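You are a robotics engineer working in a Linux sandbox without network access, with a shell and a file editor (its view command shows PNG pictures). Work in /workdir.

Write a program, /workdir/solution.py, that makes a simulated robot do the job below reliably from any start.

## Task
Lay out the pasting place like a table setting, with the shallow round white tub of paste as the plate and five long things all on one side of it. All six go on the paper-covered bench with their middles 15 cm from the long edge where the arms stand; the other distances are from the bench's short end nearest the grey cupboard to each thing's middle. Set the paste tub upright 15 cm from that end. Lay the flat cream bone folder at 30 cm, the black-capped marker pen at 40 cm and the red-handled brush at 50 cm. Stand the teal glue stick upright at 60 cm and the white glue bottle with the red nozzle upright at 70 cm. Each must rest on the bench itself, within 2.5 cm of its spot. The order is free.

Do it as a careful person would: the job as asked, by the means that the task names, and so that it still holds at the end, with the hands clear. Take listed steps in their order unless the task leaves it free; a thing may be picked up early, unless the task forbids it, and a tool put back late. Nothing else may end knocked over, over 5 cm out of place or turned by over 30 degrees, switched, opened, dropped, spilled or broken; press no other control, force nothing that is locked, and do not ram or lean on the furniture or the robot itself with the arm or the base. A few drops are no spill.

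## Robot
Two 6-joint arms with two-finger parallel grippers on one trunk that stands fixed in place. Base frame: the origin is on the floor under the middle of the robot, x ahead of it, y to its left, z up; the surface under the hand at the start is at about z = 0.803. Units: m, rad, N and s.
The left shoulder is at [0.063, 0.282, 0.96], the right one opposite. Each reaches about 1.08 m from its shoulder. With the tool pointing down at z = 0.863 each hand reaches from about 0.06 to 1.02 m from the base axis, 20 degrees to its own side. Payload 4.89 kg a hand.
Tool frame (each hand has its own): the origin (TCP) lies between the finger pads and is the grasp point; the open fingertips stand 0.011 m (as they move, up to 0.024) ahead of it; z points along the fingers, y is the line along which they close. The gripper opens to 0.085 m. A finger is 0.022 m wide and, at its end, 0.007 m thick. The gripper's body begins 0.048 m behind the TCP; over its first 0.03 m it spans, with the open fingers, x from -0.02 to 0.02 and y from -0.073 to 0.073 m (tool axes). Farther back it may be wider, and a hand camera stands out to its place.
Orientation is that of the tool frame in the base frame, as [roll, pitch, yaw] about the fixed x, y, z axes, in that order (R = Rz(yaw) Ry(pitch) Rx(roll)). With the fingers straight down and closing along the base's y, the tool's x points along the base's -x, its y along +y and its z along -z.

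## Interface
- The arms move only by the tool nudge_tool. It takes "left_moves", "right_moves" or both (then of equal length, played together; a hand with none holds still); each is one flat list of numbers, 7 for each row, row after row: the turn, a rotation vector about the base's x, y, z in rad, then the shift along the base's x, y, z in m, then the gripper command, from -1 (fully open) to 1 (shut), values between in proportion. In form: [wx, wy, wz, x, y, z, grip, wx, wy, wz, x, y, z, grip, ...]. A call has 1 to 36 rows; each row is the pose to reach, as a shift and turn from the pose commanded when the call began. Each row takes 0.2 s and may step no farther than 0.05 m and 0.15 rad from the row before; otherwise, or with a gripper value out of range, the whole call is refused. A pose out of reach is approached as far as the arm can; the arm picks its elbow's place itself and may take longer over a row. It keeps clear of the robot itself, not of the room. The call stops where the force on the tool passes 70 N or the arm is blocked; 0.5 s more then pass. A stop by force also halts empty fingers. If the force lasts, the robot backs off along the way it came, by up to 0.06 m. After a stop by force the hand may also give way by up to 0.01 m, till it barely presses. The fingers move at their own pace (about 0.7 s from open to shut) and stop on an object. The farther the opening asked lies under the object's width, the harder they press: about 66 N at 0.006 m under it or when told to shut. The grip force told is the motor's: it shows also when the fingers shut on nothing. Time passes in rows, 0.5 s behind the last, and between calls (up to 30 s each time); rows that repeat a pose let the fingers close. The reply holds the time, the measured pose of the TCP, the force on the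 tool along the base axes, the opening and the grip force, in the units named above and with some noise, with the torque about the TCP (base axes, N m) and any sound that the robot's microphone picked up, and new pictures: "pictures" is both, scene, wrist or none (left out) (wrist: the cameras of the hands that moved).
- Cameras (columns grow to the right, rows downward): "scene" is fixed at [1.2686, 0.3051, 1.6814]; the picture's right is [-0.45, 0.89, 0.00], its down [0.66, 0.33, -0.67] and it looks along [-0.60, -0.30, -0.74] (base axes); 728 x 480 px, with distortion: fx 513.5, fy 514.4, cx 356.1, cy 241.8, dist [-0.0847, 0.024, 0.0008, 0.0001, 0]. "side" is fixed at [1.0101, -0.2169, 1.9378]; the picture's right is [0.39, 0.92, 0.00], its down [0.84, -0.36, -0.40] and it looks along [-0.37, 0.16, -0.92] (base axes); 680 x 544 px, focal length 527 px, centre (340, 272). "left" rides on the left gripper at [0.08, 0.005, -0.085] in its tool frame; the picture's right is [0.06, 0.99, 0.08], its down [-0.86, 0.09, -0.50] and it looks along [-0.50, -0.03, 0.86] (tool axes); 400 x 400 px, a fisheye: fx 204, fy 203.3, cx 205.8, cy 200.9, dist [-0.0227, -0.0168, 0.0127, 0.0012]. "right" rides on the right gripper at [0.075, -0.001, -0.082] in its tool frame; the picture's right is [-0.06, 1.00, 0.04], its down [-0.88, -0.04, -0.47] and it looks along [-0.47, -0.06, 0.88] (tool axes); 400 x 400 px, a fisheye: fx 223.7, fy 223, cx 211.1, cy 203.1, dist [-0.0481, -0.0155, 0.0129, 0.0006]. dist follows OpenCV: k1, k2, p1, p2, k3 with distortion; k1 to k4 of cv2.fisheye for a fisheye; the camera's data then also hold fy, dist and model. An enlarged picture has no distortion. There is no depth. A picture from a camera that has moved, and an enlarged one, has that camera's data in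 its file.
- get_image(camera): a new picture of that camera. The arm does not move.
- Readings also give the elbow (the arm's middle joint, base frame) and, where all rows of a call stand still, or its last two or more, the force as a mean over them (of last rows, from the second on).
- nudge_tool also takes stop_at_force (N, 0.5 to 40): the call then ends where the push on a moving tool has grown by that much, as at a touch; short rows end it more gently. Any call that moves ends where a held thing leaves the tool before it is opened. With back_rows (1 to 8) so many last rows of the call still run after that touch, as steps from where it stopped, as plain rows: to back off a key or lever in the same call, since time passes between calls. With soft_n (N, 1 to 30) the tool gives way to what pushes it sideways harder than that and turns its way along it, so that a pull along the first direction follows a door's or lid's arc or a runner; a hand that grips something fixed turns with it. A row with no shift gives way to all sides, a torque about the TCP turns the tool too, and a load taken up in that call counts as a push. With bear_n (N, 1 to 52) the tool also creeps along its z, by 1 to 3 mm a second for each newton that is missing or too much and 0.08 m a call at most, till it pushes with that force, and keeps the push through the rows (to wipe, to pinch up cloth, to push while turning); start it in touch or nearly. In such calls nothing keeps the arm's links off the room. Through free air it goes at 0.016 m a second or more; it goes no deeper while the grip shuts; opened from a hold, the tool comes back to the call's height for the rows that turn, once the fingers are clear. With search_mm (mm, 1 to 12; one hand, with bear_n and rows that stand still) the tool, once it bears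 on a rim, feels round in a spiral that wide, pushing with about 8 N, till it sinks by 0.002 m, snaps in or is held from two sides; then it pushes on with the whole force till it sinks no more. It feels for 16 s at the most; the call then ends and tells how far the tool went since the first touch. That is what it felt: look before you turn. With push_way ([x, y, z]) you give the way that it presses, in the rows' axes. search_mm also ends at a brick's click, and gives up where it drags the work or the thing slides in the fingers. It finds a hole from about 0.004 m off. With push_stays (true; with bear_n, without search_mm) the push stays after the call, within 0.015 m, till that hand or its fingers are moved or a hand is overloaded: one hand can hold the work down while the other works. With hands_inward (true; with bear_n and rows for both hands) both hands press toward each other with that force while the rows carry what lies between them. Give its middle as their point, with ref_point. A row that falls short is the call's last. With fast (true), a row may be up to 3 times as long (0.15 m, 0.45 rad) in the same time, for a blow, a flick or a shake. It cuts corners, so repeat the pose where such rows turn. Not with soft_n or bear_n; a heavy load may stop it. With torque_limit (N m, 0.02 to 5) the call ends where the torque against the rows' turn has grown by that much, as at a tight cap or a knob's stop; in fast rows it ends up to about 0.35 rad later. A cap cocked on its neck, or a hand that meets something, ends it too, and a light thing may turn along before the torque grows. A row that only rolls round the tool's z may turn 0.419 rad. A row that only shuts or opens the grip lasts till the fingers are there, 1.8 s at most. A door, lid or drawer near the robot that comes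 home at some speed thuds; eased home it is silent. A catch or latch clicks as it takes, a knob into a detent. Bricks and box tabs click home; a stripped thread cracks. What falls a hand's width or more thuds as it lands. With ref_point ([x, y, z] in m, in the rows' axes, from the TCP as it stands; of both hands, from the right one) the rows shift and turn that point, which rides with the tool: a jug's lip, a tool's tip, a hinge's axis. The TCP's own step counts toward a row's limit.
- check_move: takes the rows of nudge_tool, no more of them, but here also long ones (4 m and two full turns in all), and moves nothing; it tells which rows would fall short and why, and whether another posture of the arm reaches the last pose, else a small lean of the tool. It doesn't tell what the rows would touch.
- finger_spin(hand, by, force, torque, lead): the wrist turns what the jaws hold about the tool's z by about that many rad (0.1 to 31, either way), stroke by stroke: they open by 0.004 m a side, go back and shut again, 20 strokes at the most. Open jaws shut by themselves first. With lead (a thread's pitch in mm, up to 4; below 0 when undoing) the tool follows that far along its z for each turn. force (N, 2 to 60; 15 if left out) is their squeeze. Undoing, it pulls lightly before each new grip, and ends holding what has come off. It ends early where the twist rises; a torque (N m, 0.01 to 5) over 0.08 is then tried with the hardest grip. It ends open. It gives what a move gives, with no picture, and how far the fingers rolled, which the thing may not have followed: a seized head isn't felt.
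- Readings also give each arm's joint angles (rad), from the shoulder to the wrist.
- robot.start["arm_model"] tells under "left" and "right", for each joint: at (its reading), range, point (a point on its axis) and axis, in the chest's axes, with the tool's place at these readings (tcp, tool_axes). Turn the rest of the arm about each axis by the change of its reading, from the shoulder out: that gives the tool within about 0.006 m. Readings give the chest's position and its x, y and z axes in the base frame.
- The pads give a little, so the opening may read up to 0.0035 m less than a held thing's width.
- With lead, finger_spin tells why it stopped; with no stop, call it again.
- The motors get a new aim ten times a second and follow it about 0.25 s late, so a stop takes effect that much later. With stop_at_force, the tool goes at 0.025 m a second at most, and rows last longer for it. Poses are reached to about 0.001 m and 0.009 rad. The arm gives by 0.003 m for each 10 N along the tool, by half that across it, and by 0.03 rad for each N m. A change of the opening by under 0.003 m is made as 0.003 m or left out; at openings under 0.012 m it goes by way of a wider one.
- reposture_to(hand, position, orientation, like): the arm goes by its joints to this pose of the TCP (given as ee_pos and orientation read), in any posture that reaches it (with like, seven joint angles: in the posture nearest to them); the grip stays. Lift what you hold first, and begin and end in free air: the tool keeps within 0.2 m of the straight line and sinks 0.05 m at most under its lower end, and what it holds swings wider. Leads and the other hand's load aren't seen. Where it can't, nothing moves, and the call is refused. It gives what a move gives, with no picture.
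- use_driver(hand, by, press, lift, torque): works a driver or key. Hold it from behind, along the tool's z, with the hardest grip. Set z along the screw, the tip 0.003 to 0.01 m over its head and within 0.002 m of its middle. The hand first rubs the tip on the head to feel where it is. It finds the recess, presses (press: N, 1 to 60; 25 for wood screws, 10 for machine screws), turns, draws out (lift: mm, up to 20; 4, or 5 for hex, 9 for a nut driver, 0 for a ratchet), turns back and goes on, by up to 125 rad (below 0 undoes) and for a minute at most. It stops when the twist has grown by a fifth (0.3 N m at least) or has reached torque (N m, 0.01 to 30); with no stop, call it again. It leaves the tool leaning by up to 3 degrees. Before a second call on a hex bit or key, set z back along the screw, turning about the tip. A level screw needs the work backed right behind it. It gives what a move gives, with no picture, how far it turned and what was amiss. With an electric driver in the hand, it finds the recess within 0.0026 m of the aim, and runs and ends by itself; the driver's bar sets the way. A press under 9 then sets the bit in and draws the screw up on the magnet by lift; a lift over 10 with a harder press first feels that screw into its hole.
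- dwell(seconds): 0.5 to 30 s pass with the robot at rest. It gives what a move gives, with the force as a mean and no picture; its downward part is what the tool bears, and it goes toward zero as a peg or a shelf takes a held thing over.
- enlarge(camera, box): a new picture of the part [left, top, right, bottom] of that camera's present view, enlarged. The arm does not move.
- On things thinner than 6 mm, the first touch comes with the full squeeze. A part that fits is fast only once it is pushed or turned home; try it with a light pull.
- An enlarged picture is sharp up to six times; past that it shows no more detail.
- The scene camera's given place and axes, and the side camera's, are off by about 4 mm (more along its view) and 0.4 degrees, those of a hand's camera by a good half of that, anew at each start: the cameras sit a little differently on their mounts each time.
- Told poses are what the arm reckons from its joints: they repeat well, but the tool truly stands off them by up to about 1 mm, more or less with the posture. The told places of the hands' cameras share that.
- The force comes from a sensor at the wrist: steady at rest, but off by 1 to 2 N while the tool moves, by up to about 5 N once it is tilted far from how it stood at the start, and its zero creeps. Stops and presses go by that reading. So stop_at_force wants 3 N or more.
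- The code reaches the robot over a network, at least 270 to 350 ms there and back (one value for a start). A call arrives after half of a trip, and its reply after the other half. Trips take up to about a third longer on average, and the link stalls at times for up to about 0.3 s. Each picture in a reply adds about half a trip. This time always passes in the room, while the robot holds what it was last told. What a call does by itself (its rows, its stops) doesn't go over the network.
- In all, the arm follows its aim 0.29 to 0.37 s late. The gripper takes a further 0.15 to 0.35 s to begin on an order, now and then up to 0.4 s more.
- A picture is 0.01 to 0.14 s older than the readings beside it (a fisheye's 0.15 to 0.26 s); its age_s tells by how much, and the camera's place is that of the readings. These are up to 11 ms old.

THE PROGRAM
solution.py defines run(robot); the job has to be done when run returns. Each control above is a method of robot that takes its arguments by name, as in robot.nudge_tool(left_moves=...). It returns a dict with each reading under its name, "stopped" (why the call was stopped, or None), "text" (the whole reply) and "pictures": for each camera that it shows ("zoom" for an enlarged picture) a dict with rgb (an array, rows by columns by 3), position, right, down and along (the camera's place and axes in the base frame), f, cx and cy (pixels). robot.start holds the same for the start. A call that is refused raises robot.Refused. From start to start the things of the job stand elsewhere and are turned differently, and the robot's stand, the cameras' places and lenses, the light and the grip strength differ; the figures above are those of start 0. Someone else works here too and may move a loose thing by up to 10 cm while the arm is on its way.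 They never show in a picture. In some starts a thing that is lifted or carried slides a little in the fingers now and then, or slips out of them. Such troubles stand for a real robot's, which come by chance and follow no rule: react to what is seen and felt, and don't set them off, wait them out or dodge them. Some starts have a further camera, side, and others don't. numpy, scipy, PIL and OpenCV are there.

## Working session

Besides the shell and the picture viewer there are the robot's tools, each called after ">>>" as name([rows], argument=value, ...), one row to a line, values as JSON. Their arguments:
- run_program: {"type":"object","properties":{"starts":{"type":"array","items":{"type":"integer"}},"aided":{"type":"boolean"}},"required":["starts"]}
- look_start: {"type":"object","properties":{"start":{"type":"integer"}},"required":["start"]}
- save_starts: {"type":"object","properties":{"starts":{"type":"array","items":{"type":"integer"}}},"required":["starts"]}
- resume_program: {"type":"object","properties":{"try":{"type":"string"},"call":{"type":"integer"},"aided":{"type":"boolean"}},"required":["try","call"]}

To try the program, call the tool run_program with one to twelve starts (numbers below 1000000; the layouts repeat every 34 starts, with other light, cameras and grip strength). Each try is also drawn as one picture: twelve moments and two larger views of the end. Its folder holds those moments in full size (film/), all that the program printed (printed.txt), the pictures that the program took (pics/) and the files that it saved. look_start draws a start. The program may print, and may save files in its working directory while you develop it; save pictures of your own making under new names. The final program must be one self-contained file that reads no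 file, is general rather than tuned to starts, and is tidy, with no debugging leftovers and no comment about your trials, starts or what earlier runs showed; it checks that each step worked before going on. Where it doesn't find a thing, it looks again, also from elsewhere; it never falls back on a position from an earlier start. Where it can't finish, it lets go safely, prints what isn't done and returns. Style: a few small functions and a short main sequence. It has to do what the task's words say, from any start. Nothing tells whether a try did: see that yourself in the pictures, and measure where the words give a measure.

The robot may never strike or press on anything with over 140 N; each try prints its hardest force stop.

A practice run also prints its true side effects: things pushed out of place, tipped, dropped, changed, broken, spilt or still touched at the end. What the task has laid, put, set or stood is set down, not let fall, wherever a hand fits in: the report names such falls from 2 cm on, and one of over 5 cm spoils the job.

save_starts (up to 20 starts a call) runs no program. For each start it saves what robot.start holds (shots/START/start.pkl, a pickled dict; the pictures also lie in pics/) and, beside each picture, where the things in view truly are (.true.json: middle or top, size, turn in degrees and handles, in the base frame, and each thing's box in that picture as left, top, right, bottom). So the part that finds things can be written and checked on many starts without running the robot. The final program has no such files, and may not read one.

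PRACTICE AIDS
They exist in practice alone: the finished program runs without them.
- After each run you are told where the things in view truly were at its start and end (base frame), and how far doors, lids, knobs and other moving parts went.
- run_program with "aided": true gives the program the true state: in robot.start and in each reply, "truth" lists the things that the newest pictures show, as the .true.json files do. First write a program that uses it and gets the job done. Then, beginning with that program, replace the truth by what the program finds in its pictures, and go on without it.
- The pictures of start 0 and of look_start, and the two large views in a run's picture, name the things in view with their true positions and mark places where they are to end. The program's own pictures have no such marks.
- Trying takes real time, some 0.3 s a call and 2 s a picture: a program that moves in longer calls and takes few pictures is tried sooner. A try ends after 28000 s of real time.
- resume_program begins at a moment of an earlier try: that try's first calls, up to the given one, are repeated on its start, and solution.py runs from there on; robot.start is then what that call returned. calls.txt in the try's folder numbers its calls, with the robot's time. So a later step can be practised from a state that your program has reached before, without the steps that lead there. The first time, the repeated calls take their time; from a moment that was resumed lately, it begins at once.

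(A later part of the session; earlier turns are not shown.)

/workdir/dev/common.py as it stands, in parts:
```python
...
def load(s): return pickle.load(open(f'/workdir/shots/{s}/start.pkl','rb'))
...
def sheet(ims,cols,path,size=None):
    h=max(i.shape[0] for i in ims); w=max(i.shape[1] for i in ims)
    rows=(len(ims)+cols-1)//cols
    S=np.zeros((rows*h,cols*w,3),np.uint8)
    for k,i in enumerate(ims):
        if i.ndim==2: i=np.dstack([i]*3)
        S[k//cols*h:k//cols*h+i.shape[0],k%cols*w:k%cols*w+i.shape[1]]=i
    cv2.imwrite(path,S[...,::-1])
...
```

>>> run_program(starts=[0,19,20,21,31,27,32,33,2,9,30,24], aided=true)

```text
start 0: the program ran to its end; ended at 292 s after 149 calls; force stops 0; side effects: none; picture: runs/007_start0/film.png
truly, at the start (base frame, m): paste tub middle [0.798, 0.379, 0.823], turned 58.0 degrees; bare bench strip top [0.559, -0.114, 0.803], turned 87.0 degrees; bone folder middle [0.63, 0.075, 0.806], turned 177.0 degrees; marker pen middle [0.727, 0.005, 0.812], turned 72.0 degrees; paste brush middle [0.794, 0.145, 0.811], turned 173.0 degrees; glue stick middle [0.787, 0.093, 0.851], turned 167.0 degrees; glue bottle middle [0.608, -0.153, 0.89], turned 1.0 degrees; tape roll middle [0.824, -0.268, 0.875], turned to 0.0 degrees (shut 0.0, open 360.0); tape dispenser middle [0.855, -0.271, 0.85], turned -5.0 degrees; tape strip end middle [0.904, -0.275, 0.886], turned -5.0 degrees; tape strip middle [0.934, -0.278, 0.886], turned -5.0 degrees; masking tape roll middle [0.978, 0.361, 0.848], turned -168.0 degrees; masking tape roll middle [0.98, 0.36, 0.818], turned 162.0 degrees; blank wall middle [0.804, -0.446, 0.804], turned to 0.0 degrees (shut 0.0, open 90.0)
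truly, at the end (base frame, m): paste tub middle [0.609, 0.354, 0.823], turned 56.0 degrees; bare bench strip top [0.559, -0.114, 0.803], turned 87.0 degrees; bone folder middle [0.601, 0.205, 0.806], turned 177.0 degrees; marker pen middle [0.595, 0.103, 0.812], turned -3.0 degrees; paste brush middle [0.59, 0.005, 0.811], turned 177.0 degrees; glue stick middle [0.585, -0.096, 0.851], turned 134.0 degrees; glue bottle middle [0.581, -0.194, 0.89], turned 13.0 degrees
truly, parts that move: tape roll turns from 0 (shut) to 360 (open) degrees: 0 at the start, 0 to 0 on the way, 0 at the end; blank wall turns from 0 (shut) to 90 (open) degrees: 0 at the start, 0 to 0 on the way, 0 at the end; blank wall turns from 0 (shut) to 90 (open) degrees: 0 at the start, 0 to 0 on the way, 0 at the end; blank wall turns from 0 (shut) to 90 (open) degrees: 0 at the start, 0 to 0 on the way, 0 at the end; blank wall turns from 0 (shut) to 90 (open) degrees: 0 at the start, 0 to 0 on the way, 0 at the end; blank wall turns from 0 (shut) to 90 (open) degrees: 0 at the start, 0 to 0 on the way, 0 at the end
real 275 s ['All six things are in place.']

start 19: the program ran to its end; ended at 387 s after 177 calls; force stops 0; side effects: none; picture: runs/007_start19/film.png
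truly, at the start (base frame, m): paste tub middle [0.839, 0.363, 0.814], turned -93.0 degrees; bare bench strip top [0.541, -0.086, 0.794], turned 93.0 degrees; bone folder middle [0.898, 0.152, 0.797], turned 174.0 degrees; marker pen middle [0.819, -0.047, 0.803], turned 100.0 degrees; paste brush middle [0.749, 0.228, 0.802], turned -177.0 degrees; glue stick middle [0.997, -0.225, 0.842], turned 20.0 degrees; glue bottle middle [0.678, -0.345, 0.881], turned 55.0 degrees; tape roll middle [0.82, -0.212, 0.866], turned to 0.0 degrees (shut 0.0, open 360.0); tape dispenser middle [0.852, -0.212, 0.841], turned 1.0 degrees; tape strip end middle [0.901, -0.211, 0.877], turned 1.0 degrees; blank wall middle [0.768, -0.408, 0.795], turned to 0.0 degrees (shut 0.0, open 90.0); tape strip middle [0.931, -0.211, 0.877], turned 1.0 degrees
truly, at the end (base frame, m): paste tub middle [0.543, 0.386, 0.814], turned -88.0 degrees; bare bench strip top [0.541, -0.086, 0.794], turned 93.0 degrees; bone folder middle [0.55, 0.235, 0.797], turned -177.0 degrees; marker pen middle [0.555, 0.136, 0.803], turned -177.0 degrees; paste brush middle [0.56, 0.035, 0.802], turned -177.0 degrees; glue stick middle [0.564, -0.064, 0.842], turned 9.0 degrees; glue bottle middle [0.57, -0.164, 0.881], turned 58.0 degrees
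truly, parts that move: tape roll turns from 0 (shut) to 360 (open) degrees: 0 at the start, 0 to 0 on the way, 0 at the end; blank wall turns from 0 (shut) to 90 (open) degrees: 0 at the start, 0 to 0 on the way, 0 at the end; blank wall turns from 0 (shut) to 90 (open) degrees: 0 at the start, 0 to 0 on the way, 0 at the end; blank wall turns from 0 (shut) to 90 (open) degrees: 0 at the start, 0 to 0 on the way, 0 at the end; blank wall turns from 0 (shut) to 90 (open) degrees: 0 at the start, 0 to 0 on the way, 0 at the end; blank wall turns from 0 (shut) to 90 (open) degrees: 0 at the start, 0 to 0 on the way, 0 at the end
real 348 s ['All six things are in place.']

start 20: the program ran to its end; ended at 359 s after 176 calls; force stops 0; side effects: none; picture: runs/007_start20/film.png
truly, at the start (base frame, m): paste tub middle [0.686, 0.321, 0.816], turned -85.0 degrees; bare bench strip top [0.579, -0.075, 0.796], turned 93.0 degrees; bone folder middle [0.998, 0.048, 0.799], turned -164.0 degrees; marker pen middle [0.863, -0.05, 0.805], turned 98.0 degrees; paste brush middle [0.796, 0.158, 0.804], turned -175.0 degrees; glue stick middle [0.617, -0.19, 0.844], turned -74.0 degrees; glue bottle middle [0.546, -0.268, 0.883], turned 10.0 degrees; tape roll middle [0.858, -0.201, 0.868], turned to 0.0 degrees (shut 0.0, open 360.0); tape dispenser middle [0.89, -0.201, 0.843], turned 1.0 degrees; blank wall middle [0.773, -0.409, 0.797], turned to 0.0 degrees (shut 0.0, open 90.0); tape strip end middle [0.939, -0.201, 0.879], turned 1.0 degrees
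truly, at the end (base frame, m): paste tub middle [0.578, 0.395, 0.816], turned -83.0 degrees; bare bench strip top [0.579, -0.075, 0.796], turned 93.0 degrees; bone folder middle [0.583, 0.245, 0.799], turned -177.0 degrees; marker pen middle [0.592, 0.148, 0.805], turned -177.0 degrees; paste brush middle [0.597, 0.046, 0.804], turned -178.0 degrees; glue stick middle [0.603, -0.053, 0.844], turned -71.0 degrees; glue bottle middle [0.608, -0.154, 0.883], turned 14.0 degrees
truly, parts that move: tape roll turns from 0 (shut) to 360 (open) degrees: 0 at the start, 0 to 0 on the way, 0 at the end; blank wall turns from 0 (shut) to 90 (open) degrees: 0 at the start, 0 to 0 on the way, 0 at the end; blank wall turns from 0 (shut) to 90 (open) degrees: 0 at the start, 0 to 0 on the way, 0 at the end; blank wall turns from 0 (shut) to 90 (open) degrees: 0 at the start, 0 to 0 on the way, 0 at the end; blank wall turns from 0 (shut) to 90 (open) degrees: 0 at the start, 0 to 0 on the way, 0 at the end; blank wall turns from 0 (shut) to 90 (open) degrees: 0 at the start, 0 to 0 on the way, 0 at the end
real 325 s ['All six things are in place.']

start 21: the program ran to its end; ended at 313 s after 150 calls; force stops 0; side effects: none; picture: runs/007_start21/film.png
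truly, at the start (base frame, m): paste tub middle [0.769, 0.356, 0.822], turned 32.0 degrees; bare bench strip top [0.482, -0.101, 0.802], turned 86.0 degrees; bone folder middle [0.962, 0.015, 0.805], turned -175.0 degrees; marker pen middle [0.821, -0.104, 0.811], turned 101.0 degrees; paste brush middle [0.888, 0.101, 0.81], turned -173.0 degrees; glue stick middle [0.873, -0.127, 0.85], turned 90.0 degrees; glue bottle middle [0.489, -0.207, 0.889], turned 172.0 degrees; tape roll middle [0.744, -0.258, 0.874], turned to 0.0 degrees (shut 0.0, open 360.0); blank wall middle [0.645, -0.367, 0.803], turned to 0.0 degrees (shut 0.0, open 90.0); tape dispenser middle [0.776, -0.262, 0.849], turned -6.0 degrees; tape strip end middle [0.825, -0.267, 0.884], turned -6.0 degrees; tape strip middle [0.855, -0.27, 0.885], turned -6.0 degrees; masking tape roll middle [0.943, 0.383, 0.847], turned 98.0 degrees; blank wall middle [0.738, -0.376, 0.803], turned to 0.0 degrees (shut 0.0, open 90.0); greyboard blank middle [0.687, -0.418, 0.803], turned 39.0 degrees; masking tape roll middle [0.942, 0.381, 0.817], turned 68.0 degrees
truly, at the end (base frame, m): paste tub middle [0.54, 0.366, 0.822], turned 27.0 degrees; bare bench strip top [0.482, -0.101, 0.802], turned 86.0 degrees; bone folder middle [0.525, 0.216, 0.805], turned 176.0 degrees; marker pen middle [0.521, 0.116, 0.811], turned -4.0 degrees; paste brush middle [0.515, 0.017, 0.81], turned 176.0 degrees; glue stick middle [0.509, -0.083, 0.85], turned 102.0 degrees; glue bottle middle [0.5, -0.182, 0.889], turned -177.0 degrees; grey cord middle [0.525, -0.751, 0.804]
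truly, parts that move: tape roll turns from 0 (shut) to 360 (open) degrees: 0 at the start, 0 to 0 on the way, 0 at the end; blank wall turns from 0 (shut) to 90 (open) degrees: 0 at the start, 0 to 0 on the way, 0 at the end; blank wall turns from 0 (shut) to 90 (open) degrees: 0 at the start, 0 to 0 on the way, 0 at the end; blank wall turns from 0 (shut) to 90 (open) degrees: 0 at the start, 0 to 0 on the way, 0 at the end; blank wall turns from 0 (shut) to 90 (open) degrees: 0 at the start, 0 to 0 on the way, 0 at the end; blank wall turns from 0 (shut) to 90 (open) degrees: 0 at the start, 0 to 0 on the way, 0 at the end
real 293 s ['All six things are in place.']

start 31: the program ran to its end; ended at 306 s after 152 calls; force stops 0; side effects: none; picture: runs/007_start31/film.png
truly, at the start (base frame, m): paste tub middle [0.623, 0.19, 0.817], turned -12.0 degrees; bare bench strip top [0.487, -0.086, 0.797], turned 89.0 degrees; bone folder middle [0.776, 0.097, 0.8], turned -172.0 degrees; marker pen middle [0.985, 0.076, 0.806], turned 81.0 degrees; paste brush middle [0.869, 0.211, 0.805], turned -173.0 degrees; glue stick middle [0.658, -0.101, 0.845], turned 90.0 degrees; glue bottle middle [0.562, -0.335, 0.884], turned 176.0 degrees; tape roll middle [0.757, -0.231, 0.869], turned to 0.0 degrees (shut 0.0, open 360.0); tape strip end middle [0.838, -0.235, 0.88], turned -3.0 degrees; tape dispenser middle [0.789, -0.233, 0.844], turned -3.0 degrees; tape strip middle [0.868, -0.237, 0.88], turned -3.0 degrees; blank wall middle [0.665, -0.408, 0.798], turned to 0.0 degrees (shut 0.0, open 90.0)
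truly, at the end (base frame, m): paste tub middle [0.521, 0.385, 0.817], turned 3.0 degrees; bare bench strip top [0.487, -0.086, 0.797], turned 89.0 degrees; bone folder middle [0.518, 0.233, 0.8], turned 179.0 degrees; marker pen middle [0.516, 0.133, 0.806], turned -1.0 degrees; paste brush middle [0.515, 0.033, 0.805], turned 179.0 degrees; glue stick middle [0.511, -0.067, 0.845], turned 90.0 degrees; glue bottle middle [0.51, -0.167, 0.884], turned -170.0 degrees
truly, parts that move: tape roll turns from 0 (shut) to 360 (open) degrees: 0 at the start, 0 to 0 on the way, 0 at the end; blank wall turns from 0 (shut) to 90 (open) degrees: 0 at the start, 0 to 0 on the way, 0 at the end; blank wall turns from 0 (shut) to 90 (open) degrees: 0 at the start, 0 to 0 on the way, 0 at the end; blank wall turns from 0 (shut) to 90 (open) degrees: 0 at the start, 0 to 0 on the way, 0 at the end; blank wall turns from 0 (shut) to 90 (open) degrees: 0 at the start, 0 to 0 on the way, 0 at the end; blank wall turns from 0 (shut) to 90 (open) degrees: 0 at the start, 0 to 0 on the way, 0 at the end
real 290 s ['All six things are in place.']

start 27: the program ran to its end; ended at 296 s after 145 calls; force stops 0; side effects: none; picture: runs/007_start27/film.png
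truly, at the start (base frame, m): paste tub middle [0.514, 0.412, 0.817], turned -10.0 degrees; bare bench strip top [0.466, -0.149, 0.797], turned 85.0 degrees; bone folder middle [0.731, 0.045, 0.799], turned -178.0 degrees; marker pen middle [0.587, -0.06, 0.806], turned 75.0 degrees; paste brush middle [0.767, 0.1, 0.805], turned -179.0 degrees; glue stick middle [0.547, -0.213, 0.845], turned -59.0 degrees; glue bottle middle [0.503, -0.338, 0.884], turned 2.0 degrees; tape roll middle [0.725, -0.313, 0.869], turned to 0.0 degrees (shut 0.0, open 360.0); tape dispenser middle [0.757, -0.317, 0.844], turned -7.0 degrees; tape strip end middle [0.805, -0.323, 0.879], turned -7.0 degrees; masking tape roll middle [0.86, 0.283, 0.841], turned 144.0 degrees; blank wall middle [0.639, -0.44, 0.797], turned to 0.0 degrees (shut 0.0, open 90.0); blank wall middle [0.558, -0.487, 0.797], turned to 0.0 degrees (shut 0.0, open 90.0); masking tape roll middle [0.86, 0.281, 0.811], turned 114.0 degrees; tape strip middle [0.835, -0.327, 0.879], turned -7.0 degrees; greyboard blank middle [0.621, -0.504, 0.797], turned 75.0 degrees
truly, at the end (base frame, m): paste tub middle [0.531, 0.318, 0.817], turned -14.0 degrees; bare bench strip top [0.466, -0.149, 0.797], turned 85.0 degrees; bone folder middle [0.518, 0.167, 0.799], turned 175.0 degrees; marker pen middle [0.51, 0.066, 0.806], turned -5.0 degrees; paste brush middle [0.502, -0.032, 0.805], turned 175.0 degrees; glue stick middle [0.492, -0.132, 0.845], turned -48.0 degrees; glue bottle middle [0.483, -0.231, 0.884], turned 12.0 degrees; blank wall middle [0.558, -0.487, 0.797], turned to 0.0 degrees (shut 0.0, open 90.0); blank wall middle [0.604, -0.568, 0.797], turned to 0.0 degrees (shut 0.0, open 90.0)
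truly, parts that move: tape roll turns from 0 (shut) to 360 (open) degrees: 0 at the start, 0 to 0 on the way, 0 at the end; blank wall turns from 0 (shut) to 90 (open) degrees: 0 at the start, 0 to 0 on the way, 0 at the end; blank wall turns from 0 (shut) to 90 (open) degrees: 0 at the start, 0 to 0 on the way, 0 at the end; blank wall turns from 0 (shut) to 90 (open) degrees: 0 at the start, 0 to 0 on the way, 0 at the end; blank wall turns from 0 (shut) to 90 (open) degrees: 0 at the start, 0 to 0 on the way, 0 at the end; blank wall turns from 0 (shut) to 90 (open) degrees: 0 at the start, 0 to 0 on the way, 0 at the end
real 282 s ['All six things are in place.']

start 32: the program ran to its end; ended at 436 s after 213 calls; force stops 0; side effects: none; picture: runs/007_start32/film.png
truly, at the start (base frame, m): paste tub middle [0.54, 0.074, 0.826], turned 91.0 degrees; bare bench strip top [0.507, -0.146, 0.806], turned 86.0 degrees; bone folder middle [0.871, -0.057, 0.809], turned 177.0 degrees; marker pen middle [0.679, -0.152, 0.815], turned 97.0 degrees; paste brush middle [0.792, 0.045, 0.814], turned 176.0 degrees; glue stick middle [0.577, -0.379, 0.854], turned -166.0 degrees; glue bottle middle [0.496, -0.451, 0.893], turned 9.0 degrees; tape roll middle [0.77, -0.302, 0.878], turned to 0.0 degrees (shut 0.0, open 360.0); blank wall middle [0.643, -0.527, 0.806], turned to 0.0 degrees (shut 0.0, open 90.0); blank wall middle [0.722, -0.477, 0.806], turned to 0.0 degrees (shut 0.0, open 90.0); greyboard blank middle [0.708, -0.542, 0.806], turned 77.0 degrees; tape strip end middle [0.851, -0.31, 0.888], turned -6.0 degrees; tape dispenser middle [0.802, -0.305, 0.853], turned -6.0 degrees; blank wall middle [0.693, -0.606, 0.806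], turned to 0.0 degrees (shut 0.0, open 90.0); blank wall middle [0.772, -0.557, 0.806], turned to 0.0 degrees (shut 0.0, open 90.0); tape strip middle [0.881, -0.313, 0.889], turned -6.0 degrees
truly, at the end (base frame, m): paste tub middle [0.564, 0.322, 0.826], turned 101.0 degrees; bare bench strip top [0.507, -0.146, 0.806], turned 86.0 degrees; bone folder middle [0.553, 0.171, 0.809], turned 176.0 degrees; marker pen middle [0.547, 0.073, 0.814], turned 176.0 degrees; paste brush middle [0.541, -0.028, 0.814], turned 176.0 degrees; glue stick middle [0.533, -0.128, 0.854], turned -155.0 degrees; glue bottle middle [0.525, -0.229, 0.893], turned 35.0 degrees
truly, parts that move: tape roll turns from 0 (shut) to 360 (open) degrees: 0 at the start, 0 to 0 on the way, 0 at the end; blank wall turns from 0 (shut) to 90 (open) degrees: 0 at the start, 0 to 0 on the way, 0 at the end; blank wall turns from 0 (shut) to 90 (open) degrees: 0 at the start, 0 to 0 on the way, 0 at the end; blank wall turns from 0 (shut) to 90 (open) degrees: 0 at the start, 0 to 0 on the way, 0 at the end; blank wall turns from 0 (shut) to 90 (open) degrees: 0 at the start, 0 to 0 on the way, 0 at the end; blank wall turns from 0 (shut) to 90 (open) degrees: 0 at the start, 0 to 0 on the way, 0 at the end
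real 394 s ['All six things are in place.']

start 33: the program ran to its end; ended at 298 s after 145 calls; force stops 0; side effects: none; picture: runs/007_start33/film.png
truly, at the start (base frame, m): paste tub middle [0.544, 0.138, 0.814], turned -141.0 degrees; bare bench strip top [0.486, -0.1, 0.793], turned 86.0 degrees; bone folder middle [0.715, 0.086, 0.796], turned -171.0 degrees; marker pen middle [0.761, -0.046, 0.802], turned 102.0 degrees; paste brush middle [0.794, 0.215, 0.802], turned -172.0 degrees; glue stick middle [0.815, -0.112, 0.842], turned -112.0 degrees; glue bottle middle [0.557, -0.238, 0.881], turned 12.0 degrees; tape roll middle [0.75, -0.255, 0.866], turned to 0.0 degrees (shut 0.0, open 360.0); tape dispenser middle [0.782, -0.258, 0.841], turned -6.0 degrees; tape strip end middle [0.83, -0.263, 0.876], turned -6.0 degrees; tape strip middle [0.86, -0.266, 0.876], turned -6.0 degrees
truly, at the end (base frame, m): paste tub middle [0.544, 0.367, 0.814], turned -131.0 degrees; bare bench strip top [0.486, -0.1, 0.793], turned 86.0 degrees; bone folder middle [0.534, 0.217, 0.796], turned 176.0 degrees; marker pen middle [0.525, 0.118, 0.802], turned 176.0 degrees; paste brush middle [0.519, 0.018, 0.802], turned 175.0 degrees; glue stick middle [0.513, -0.082, 0.842], turned -101.0 degrees; glue bottle middle [0.506, -0.181, 0.881], turned 8.0 degrees
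truly, parts that move: tape roll turns from 0 (shut) to 360 (open) degrees: 0 at the start, 0 to 0 on the way, 0 at the end; blank wall turns from 0 (shut) to 90 (open) degrees: 0 at the start, 0 to 0 on the way, 0 at the end; blank wall turns from 0 (shut) to 90 (open) degrees: 0 at the start, 0 to 0 on the way, 0 at the end; blank wall turns from 0 (shut) to 90 (open) degrees: 0 at the start, 0 to 0 on the way, 0 at the end; blank wall turns from 0 (shut) to 90 (open) degrees: 0 at the start, 0 to 0 on the way, 0 at the end; blank wall turns from 0 (shut) to 90 (open) degrees: 0 at the start, 0 to 0 on the way, 0 at the end
real 271 s ['All six things are in place.']

start 2: the program ran to its end; ended at 416 s after 207 calls; force stops 0; side effects: none; picture: runs/007_start2/film.png
truly, at the start (base frame, m): paste tub middle [0.615, 0.186, 0.811], turned 134.0 degrees; bare bench strip top [0.513, -0.135, 0.791], turned 91.0 degrees; bone folder middle [0.812, -0.008, 0.794], turned -172.0 degrees; marker pen middle [0.679, -0.052, 0.8], turned 86.0 degrees; paste brush middle [0.769, 0.068, 0.799], turned 165.0 degrees; glue stick middle [0.606, -0.155, 0.839], turned -147.0 degrees; glue bottle middle [0.432, -0.322, 0.878], turned -101.0 degrees; tape roll middle [0.789, -0.267, 0.863], turned to 0.0 degrees (shut 0.0, open 360.0); tape dispenser middle [0.821, -0.268, 0.838], turned -1.0 degrees; tape strip end middle [0.87, -0.268, 0.873], turned -1.0 degrees; tape strip middle [0.9, -0.269, 0.874], turned -1.0 degrees; blank wall middle [0.738, -0.468, 0.792], turned to 0.0 degrees (shut 0.0, open 90.0); blank wall middle [0.82, -0.423, 0.792], turned to 0.0 degrees (shut 0.0, open 90.0); masking tape roll middle [0.823, 0.374, 0.836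], turned 147.0 degrees; greyboard blank middle [0.801, -0.487, 0.792], turned 73.0 degrees; masking tape roll middle [0.824, 0.372, 0.806], turned 117.0 degrees
truly, at the end (base frame, m): paste tub middle [0.53, 0.336, 0.811], turned 137.0 degrees; bare bench strip top [0.513, -0.135, 0.791], turned 91.0 degrees; bone folder middle [0.532, 0.185, 0.794], turned -179.0 degrees; marker pen middle [0.535, 0.084, 0.8], turned 1.0 degrees; paste brush middle [0.536, -0.015, 0.799], turned -178.0 degrees; glue stick middle [0.539, -0.115, 0.839], turned -146.0 degrees; glue bottle middle [0.538, -0.213, 0.878], turned -98.0 degrees
truly, parts that move: tape roll turns from 0 (shut) to 360 (open) degrees: 0 at the start, 0 to 0 on the way, 0 at the end; blank wall turns from 0 (shut) to 90 (open) degrees: 0 at the start, 0 to 0 on the way, 0 at the end; blank wall turns from 0 (shut) to 90 (open) degrees: 0 at the start, 0 to 0 on the way, 0 at the end; blank wall turns from 0 (shut) to 90 (open) degrees: 0 at the start, 0 to 0 on the way, 0 at the end; blank wall turns from 0 (shut) to 90 (open) degrees: 0 at the start, 0 to 0 on the way, 0 at the end; blank wall turns from 0 (shut) to 90 (open) degrees: 0 at the start, 0 to 0 on the way, 0 at the end
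real 380 s ['All six things are in place.']

start 9: the program ran to its end; ended at 354 s after 176 calls; force stops 0; side effects: none; picture: runs/007_start9/film.png
truly, at the start (base frame, m): paste tub middle [0.546, 0.446, 0.824], turned 127.0 degrees; bare bench strip top [0.505, -0.092, 0.804], turned 88.0 degrees; bone folder middle [0.686, 0.06, 0.806], turned 170.0 degrees; marker pen middle [0.548, -0.002, 0.813], turned 88.0 degrees; paste brush middle [0.797, 0.159, 0.812], turned -165.0 degrees; glue stick middle [0.763, -0.095, 0.852], turned -1.0 degrees; glue bottle middle [0.599, -0.358, 0.891], turned -113.0 degrees; tape roll middle [0.772, -0.242, 0.876], turned to 0.0 degrees (shut 0.0, open 360.0); masking tape roll middle [0.866, 0.365, 0.848], turned 173.0 degrees; masking tape roll middle [0.868, 0.363, 0.818], turned 143.0 degrees; tape dispenser middle [0.804, -0.244, 0.851], turned -4.0 degrees; tape strip end middle [0.853, -0.248, 0.886], turned -4.0 degrees; blank wall middle [0.691, -0.422, 0.804], turned to 0.0 degrees (shut 0.0, open 90.0); blank wall middle [0.756, -0.355, 0.804], turned to 0.0 degrees (shut 0.0, open 90.0); tape strip middle [0.883, -0.25, 0.886], turned -4.0 degrees; greyboard blank middle [0.757, -0.421, 0.804], turned 91.0 degrees
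truly, at the end (base frame, m): paste tub middle [0.546, 0.378, 0.824], turned 126.0 degrees; bare bench strip top [0.505, -0.092, 0.804], turned 88.0 degrees; bone folder middle [0.541, 0.227, 0.806], turned 178.0 degrees; marker pen middle [0.537, 0.126, 0.813], turned -2.0 degrees; paste brush middle [0.534, 0.027, 0.812], turned 179.0 degrees; glue stick middle [0.531, -0.073, 0.852], turned 12.0 degrees; glue bottle middle [0.527, -0.173, 0.891], turned -100.0 degrees; grey cord middle [0.558, -0.713, 0.805]
truly, parts that move: tape roll turns from 0 (shut) to 360 (open) degrees: 0 at the start, 0 to 0 on the way, 0 at the end; blank wall turns from 0 (shut) to 90 (open) degrees: 0 at the start, 0 to 0 on the way, 0 at the end; blank wall turns from 0 (shut) to 90 (open) degrees: 0 at the start, 0 to 0 on the way, 0 at the end; blank wall turns from 0 (shut) to 90 (open) degrees: 0 at the start, 0 to 0 on the way, 0 at the end; blank wall turns from 0 (shut) to 90 (open) degrees: 0 at the start, 0 to 0 on the way, 0 at the end; blank wall turns from 0 (shut) to 90 (open) degrees: 0 at the start, 0 to 0 on the way, 0 at the end
real 328 s ['All six things are in place.']

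start 30: the program ran to its end; ended at 372 s after 178 calls; force stops 0; side effects: none; picture: runs/007_start30/film.png
truly, at the start (base frame, m): paste tub middle [0.716, 0.451, 0.813], turned -53.0 degrees; bare bench strip top [0.507, -0.099, 0.793], turned 86.0 degrees; bone folder middle [0.846, 0.009, 0.796], turned 175.0 degrees; marker pen middle [0.769, -0.093, 0.802], turned 106.0 degrees; paste brush middle [0.806, 0.163, 0.801], turned 168.0 degrees; glue stick middle [0.577, -0.186, 0.841], turned -110.0 degrees; glue bottle middle [0.415, -0.384, 0.88], turned -55.0 degrees; tape roll middle [0.771, -0.254, 0.865], turned to 0.0 degrees (shut 0.0, open 360.0); tape strip end middle [0.851, -0.262, 0.875], turned -6.0 degrees; tape dispenser middle [0.802, -0.257, 0.84], turned -6.0 degrees; tape strip middle [0.881, -0.265, 0.876], turned -6.0 degrees; blank wall middle [0.729, -0.367, 0.794], turned to 0.0 degrees (shut 0.0, open 90.0)
truly, at the end (base frame, m): paste tub middle [0.565, 0.369, 0.813], turned -56.0 degrees; bare bench strip top [0.507, -0.099, 0.793], turned 86.0 degrees; bone folder middle [0.554, 0.218, 0.796], turned 176.0 degrees; marker pen middle [0.549, 0.12, 0.802], turned 176.0 degrees; paste brush middle [0.54, 0.019, 0.801], turned 175.0 degrees; glue stick middle [0.534, -0.08, 0.841], turned -98.0 degrees; glue bottle middle [0.527, -0.18, 0.88], turned -44.0 degrees
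truly, parts that move: tape roll turns from 0 (shut) to 360 (open) degrees: 0 at the start, 0 to 0 on the way, 0 at the end; blank wall turns from 0 (shut) to 90 (open) degrees: 0 at the start, 0 to 0 on the way, 0 at the end; blank wall turns from 0 (shut) to 90 (open) degrees: 0 at the start, 0 to 0 on the way, 0 at the end; blank wall turns from 0 (shut) to 90 (open) degrees: 0 at the start, 0 to 0 on the way, 0 at the end; blank wall turns from 0 (shut) to 90 (open) degrees: 0 at the start, 0 to 0 on the way, 0 at the end; blank wall turns from 0 (shut) to 90 (open) degrees: 0 at the start, 0 to 0 on the way, 0 at the end
real 347 s ['All six things are in place.']

start 24: the program ran to its end; ended at 360 s after 177 calls; force stops 0; side effects: none; picture: runs/007_start24/film.png
truly, at the start (base frame, m): paste tub middle [0.788, 0.367, 0.817], turned 69.0 degrees; bare bench strip top [0.552, -0.155, 0.797], turned 84.0 degrees; bone folder middle [0.774, 0.1, 0.8], turned 176.0 degrees; marker pen middle [0.758, 0.003, 0.806], turned 82.0 degrees; paste brush middle [0.891, 0.227, 0.805], turned 177.0 degrees; glue stick middle [0.771, -0.184, 0.845], turned -125.0 degrees; glue bottle middle [0.445, -0.284, 0.884], turned -132.0 degrees; tape roll middle [0.807, -0.324, 0.869], turned to 0.0 degrees (shut 0.0, open 360.0)
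truly, at the end (base frame, m): paste tub middle [0.625, 0.311, 0.817], turned 61.0 degrees; bare bench strip top [0.552, -0.155, 0.797], turned 84.0 degrees; bone folder middle [0.61, 0.161, 0.8], turned 174.0 degrees; marker pen middle [0.599, 0.062, 0.806], turned 174.0 degrees; paste brush middle [0.589, -0.038, 0.805], turned 174.0 degrees; glue stick middle [0.579, -0.137, 0.845], turned -131.0 degrees; glue bottle middle [0.569, -0.237, 0.884], turned -123.0 degrees
truly, parts that move: tape roll turns from 0 (shut) to 360 (open) degrees: 0 at the start, 0 to 0 on the way, 0 at the end; blank wall turns from 0 (shut) to 90 (open) degrees: 0 at the start, 0 to 0 on the way, 0 at the end; blank wall turns from 0 (shut) to 90 (open) degrees: 0 at the start, 0 to 0 on the way, 0 at the end; blank wall turns from 0 (shut) to 90 (open) degrees: 0 at the start, 0 to 0 on the way, 0 at the end; blank wall turns from 0 (shut) to 90 (open) degrees: 0 at the start, 0 to 0 on the way, 0 at the end; blank wall turns from 0 (shut) to 90 (open) degrees: 0 at the start, 0 to 0 on the way, 0 at the end
real 324 s ['All six things are in place.']
```

```bash
cd /workdir; for d in $(ls -d runs/* | tail -12); do echo "== $d"; grep -E "DIFF|Trouble|Not done" $d/trace.txt | cut -c1-260; done
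```

```text
== runs/007_start0
== runs/007_start19
  lift 0.035 via [ 0. -0.] cpu 0.0 Trouble: the bone folder is not in the fingers (opening 0.0000)
  DIFF survey bone folder [-0.007  0.054] 170.0 0
== runs/007_start2
  lift 0.035 via [ 0. -0.] cpu 0.0 Trouble: the paste tub is not in the fingers (opening 0.0000)
  DIFF survey paste tub [-0.074  0.057] 135.0 0
  lift 0.035 via [0. 0.] cpu 0.0 pick dz 0.0010 w 0.0292 Trouble: the right hand did not arrive (stopped in row 10 (right hand): the held thing left the tool; the commanded pose is now the measured one)
  DIFF survey glue bottle [0.074 0.074] -99.0 0
== runs/007_start20
  lift 0.035 via [0. 0.] cpu 0.0 Trouble: the paste tub is not in the fingers (opening 0.0000)
  DIFF survey paste tub [ 0.049 -0.013] -84.0 0
  DIFF bone folder bone folder [-0.004 -0.001] -177.0 0
== runs/007_start21
  DIFF bone folder bone folder [-0.004 -0.   ] 176.0 0
== runs/007_start24
  lift 0.035 via [ 0. -0.] cpu 0.0 Trouble: the bone folder is not in the fingers (opening 0.0000)
  DIFF survey bone folder [-0.03   0.048] 176.0 0
== runs/007_start27
== runs/007_start30
  lift 0.035 via [ 0. -0.] cpu 0.0 Trouble: the paste brush is not in the fingers (opening 0.0000)
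  DIFF survey paste brush [0.027 0.095] 164.0 0
== runs/007_start31
== runs/007_start32
  lift 0.035 via [ 0. -0.] cpu 0.0 pick dz -0.0012 w 0.0169 Trouble: the right hand did not arrive (stopped in row 7 (right hand): the held thing left the tool; the commanded pose is now the measured one)
  DIFF survey marker pen [-0.023  0.04 ] 112.0 36
  lift 0.035 via [ 0. -0.] cpu 0.0 pick dz -0.0018 w 0.0255 Trouble: the left hand did not arrive (stopped in row 6 (left hand): the held thing left the tool; the commanded pose is now the measured one)
  DIFF survey paste brush [-0.008 -0.004] 174.0 0
== runs/007_start33
== runs/007_start9
  lift 0.035 via [ 0. -0.] cpu 0.0 Trouble: the marker pen is not in the fingers (opening 0.0000)
  DIFF survey marker pen [0.028 0.086] 86.0 0
```

```bash
cd /workdir; grep -h -B1 -E "set dz -?0.00[2-9]|set dz -?0.0[1-9]|lift 0.0[4-9]|lift 0.[1-9]" runs/007*/trace.txt | cut -c1-170; cd dev; cat >> common.py <<'E'
def log(run):
    L=pickle.load(open(run+'/log.pkl','rb'))
    for kind,shots,T in L:
        for s in shots: s[1]['rgb']=cv2.imdecode(s[1]['rgb'],1)
    return L
RUNS=sorted(r for r in glob.glob('/workdir/runs/*') if os.path.exists(r+'/log.pkl'))
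E
python3 -c "
from common import *
L=log(RUNS[1]); ims=[s[1]['rgb'] for s in L[0][1][:8]]
for r in RUNS:
    L=log(r); print(r[-8:],[np.median(L[0][1][i][1]['rgb'][100:250,100:300].reshape(-1,3),0).astype(int).tolist() for i in(2,6,9)])
    ims.append([s for k,s,T in L if k=='bone folder'][0][-1][1]['rgb'])
sheet([cv2.resize(i,(300,300),interpolation=cv2.INTER_AREA) for i in ims[:20]],5,'../out/a.png')
"
```

```text
PLAN glue stick right cost 0.66 grip (0, 0, 0.07) open 0.054 [ 0.606 -0.155  0.87   0.     0.     0.   ] [0.017 0.    0.   ] cpu 0.1
  lift 0.035 via [ 0. -0.] cpu 0.0 pick dz -0.0004 w 0.0248 set dz 0.0025 w 0.0248
--
PLAN marker pen right cost 0.94 grip (0, 0, 0.009) open 0.047 [ 0.587 -0.06   0.823  1.309  0.     0.   ] [-0.087  0.     0.   ] cpu 0.6
  lift 0.035 via [ 0. -0.] cpu 0.0 pick dz -0.0022 w 0.0163 set dz -0.0022 w 0.0163
6_start3 [[163, 153, 134], [199, 179, 155], [209, 190, 170]]
7_start0 [[171, 161, 148], [177, 167, 151], [49, 45, 41]]
_start19 [[160, 159, 153], [161, 155, 145], [163, 163, 152]]
7_start2 [[156, 151, 143], [169, 162, 155], [167, 161, 155]]
_start20 [[210, 207, 200], [162, 159, 152], [195, 195, 186]]
_start21 [[164, 156, 144], [155, 161, 153], [127, 107, 82]]
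_start24 [[192, 189, 171], [189, 183, 163], [50, 51, 48]]
_start27 [[184, 168, 154], [190, 175, 165], [51, 49, 49]]
_start30 [[158, 143, 133], [179, 159, 146], [176, 152, 133]]
_start31 [[193, 177, 157], [208, 193, 171], [63, 58, 54]]
_start32 [[188, 180, 156], [175, 172, 155], [185, 179, 155]]
_start33 [[166, 168, 142], [183, 175, 145], [211, 212, 183]]
7_start9 [[173, 161, 146], [187, 161, 137], [69, 60, 49]]
```

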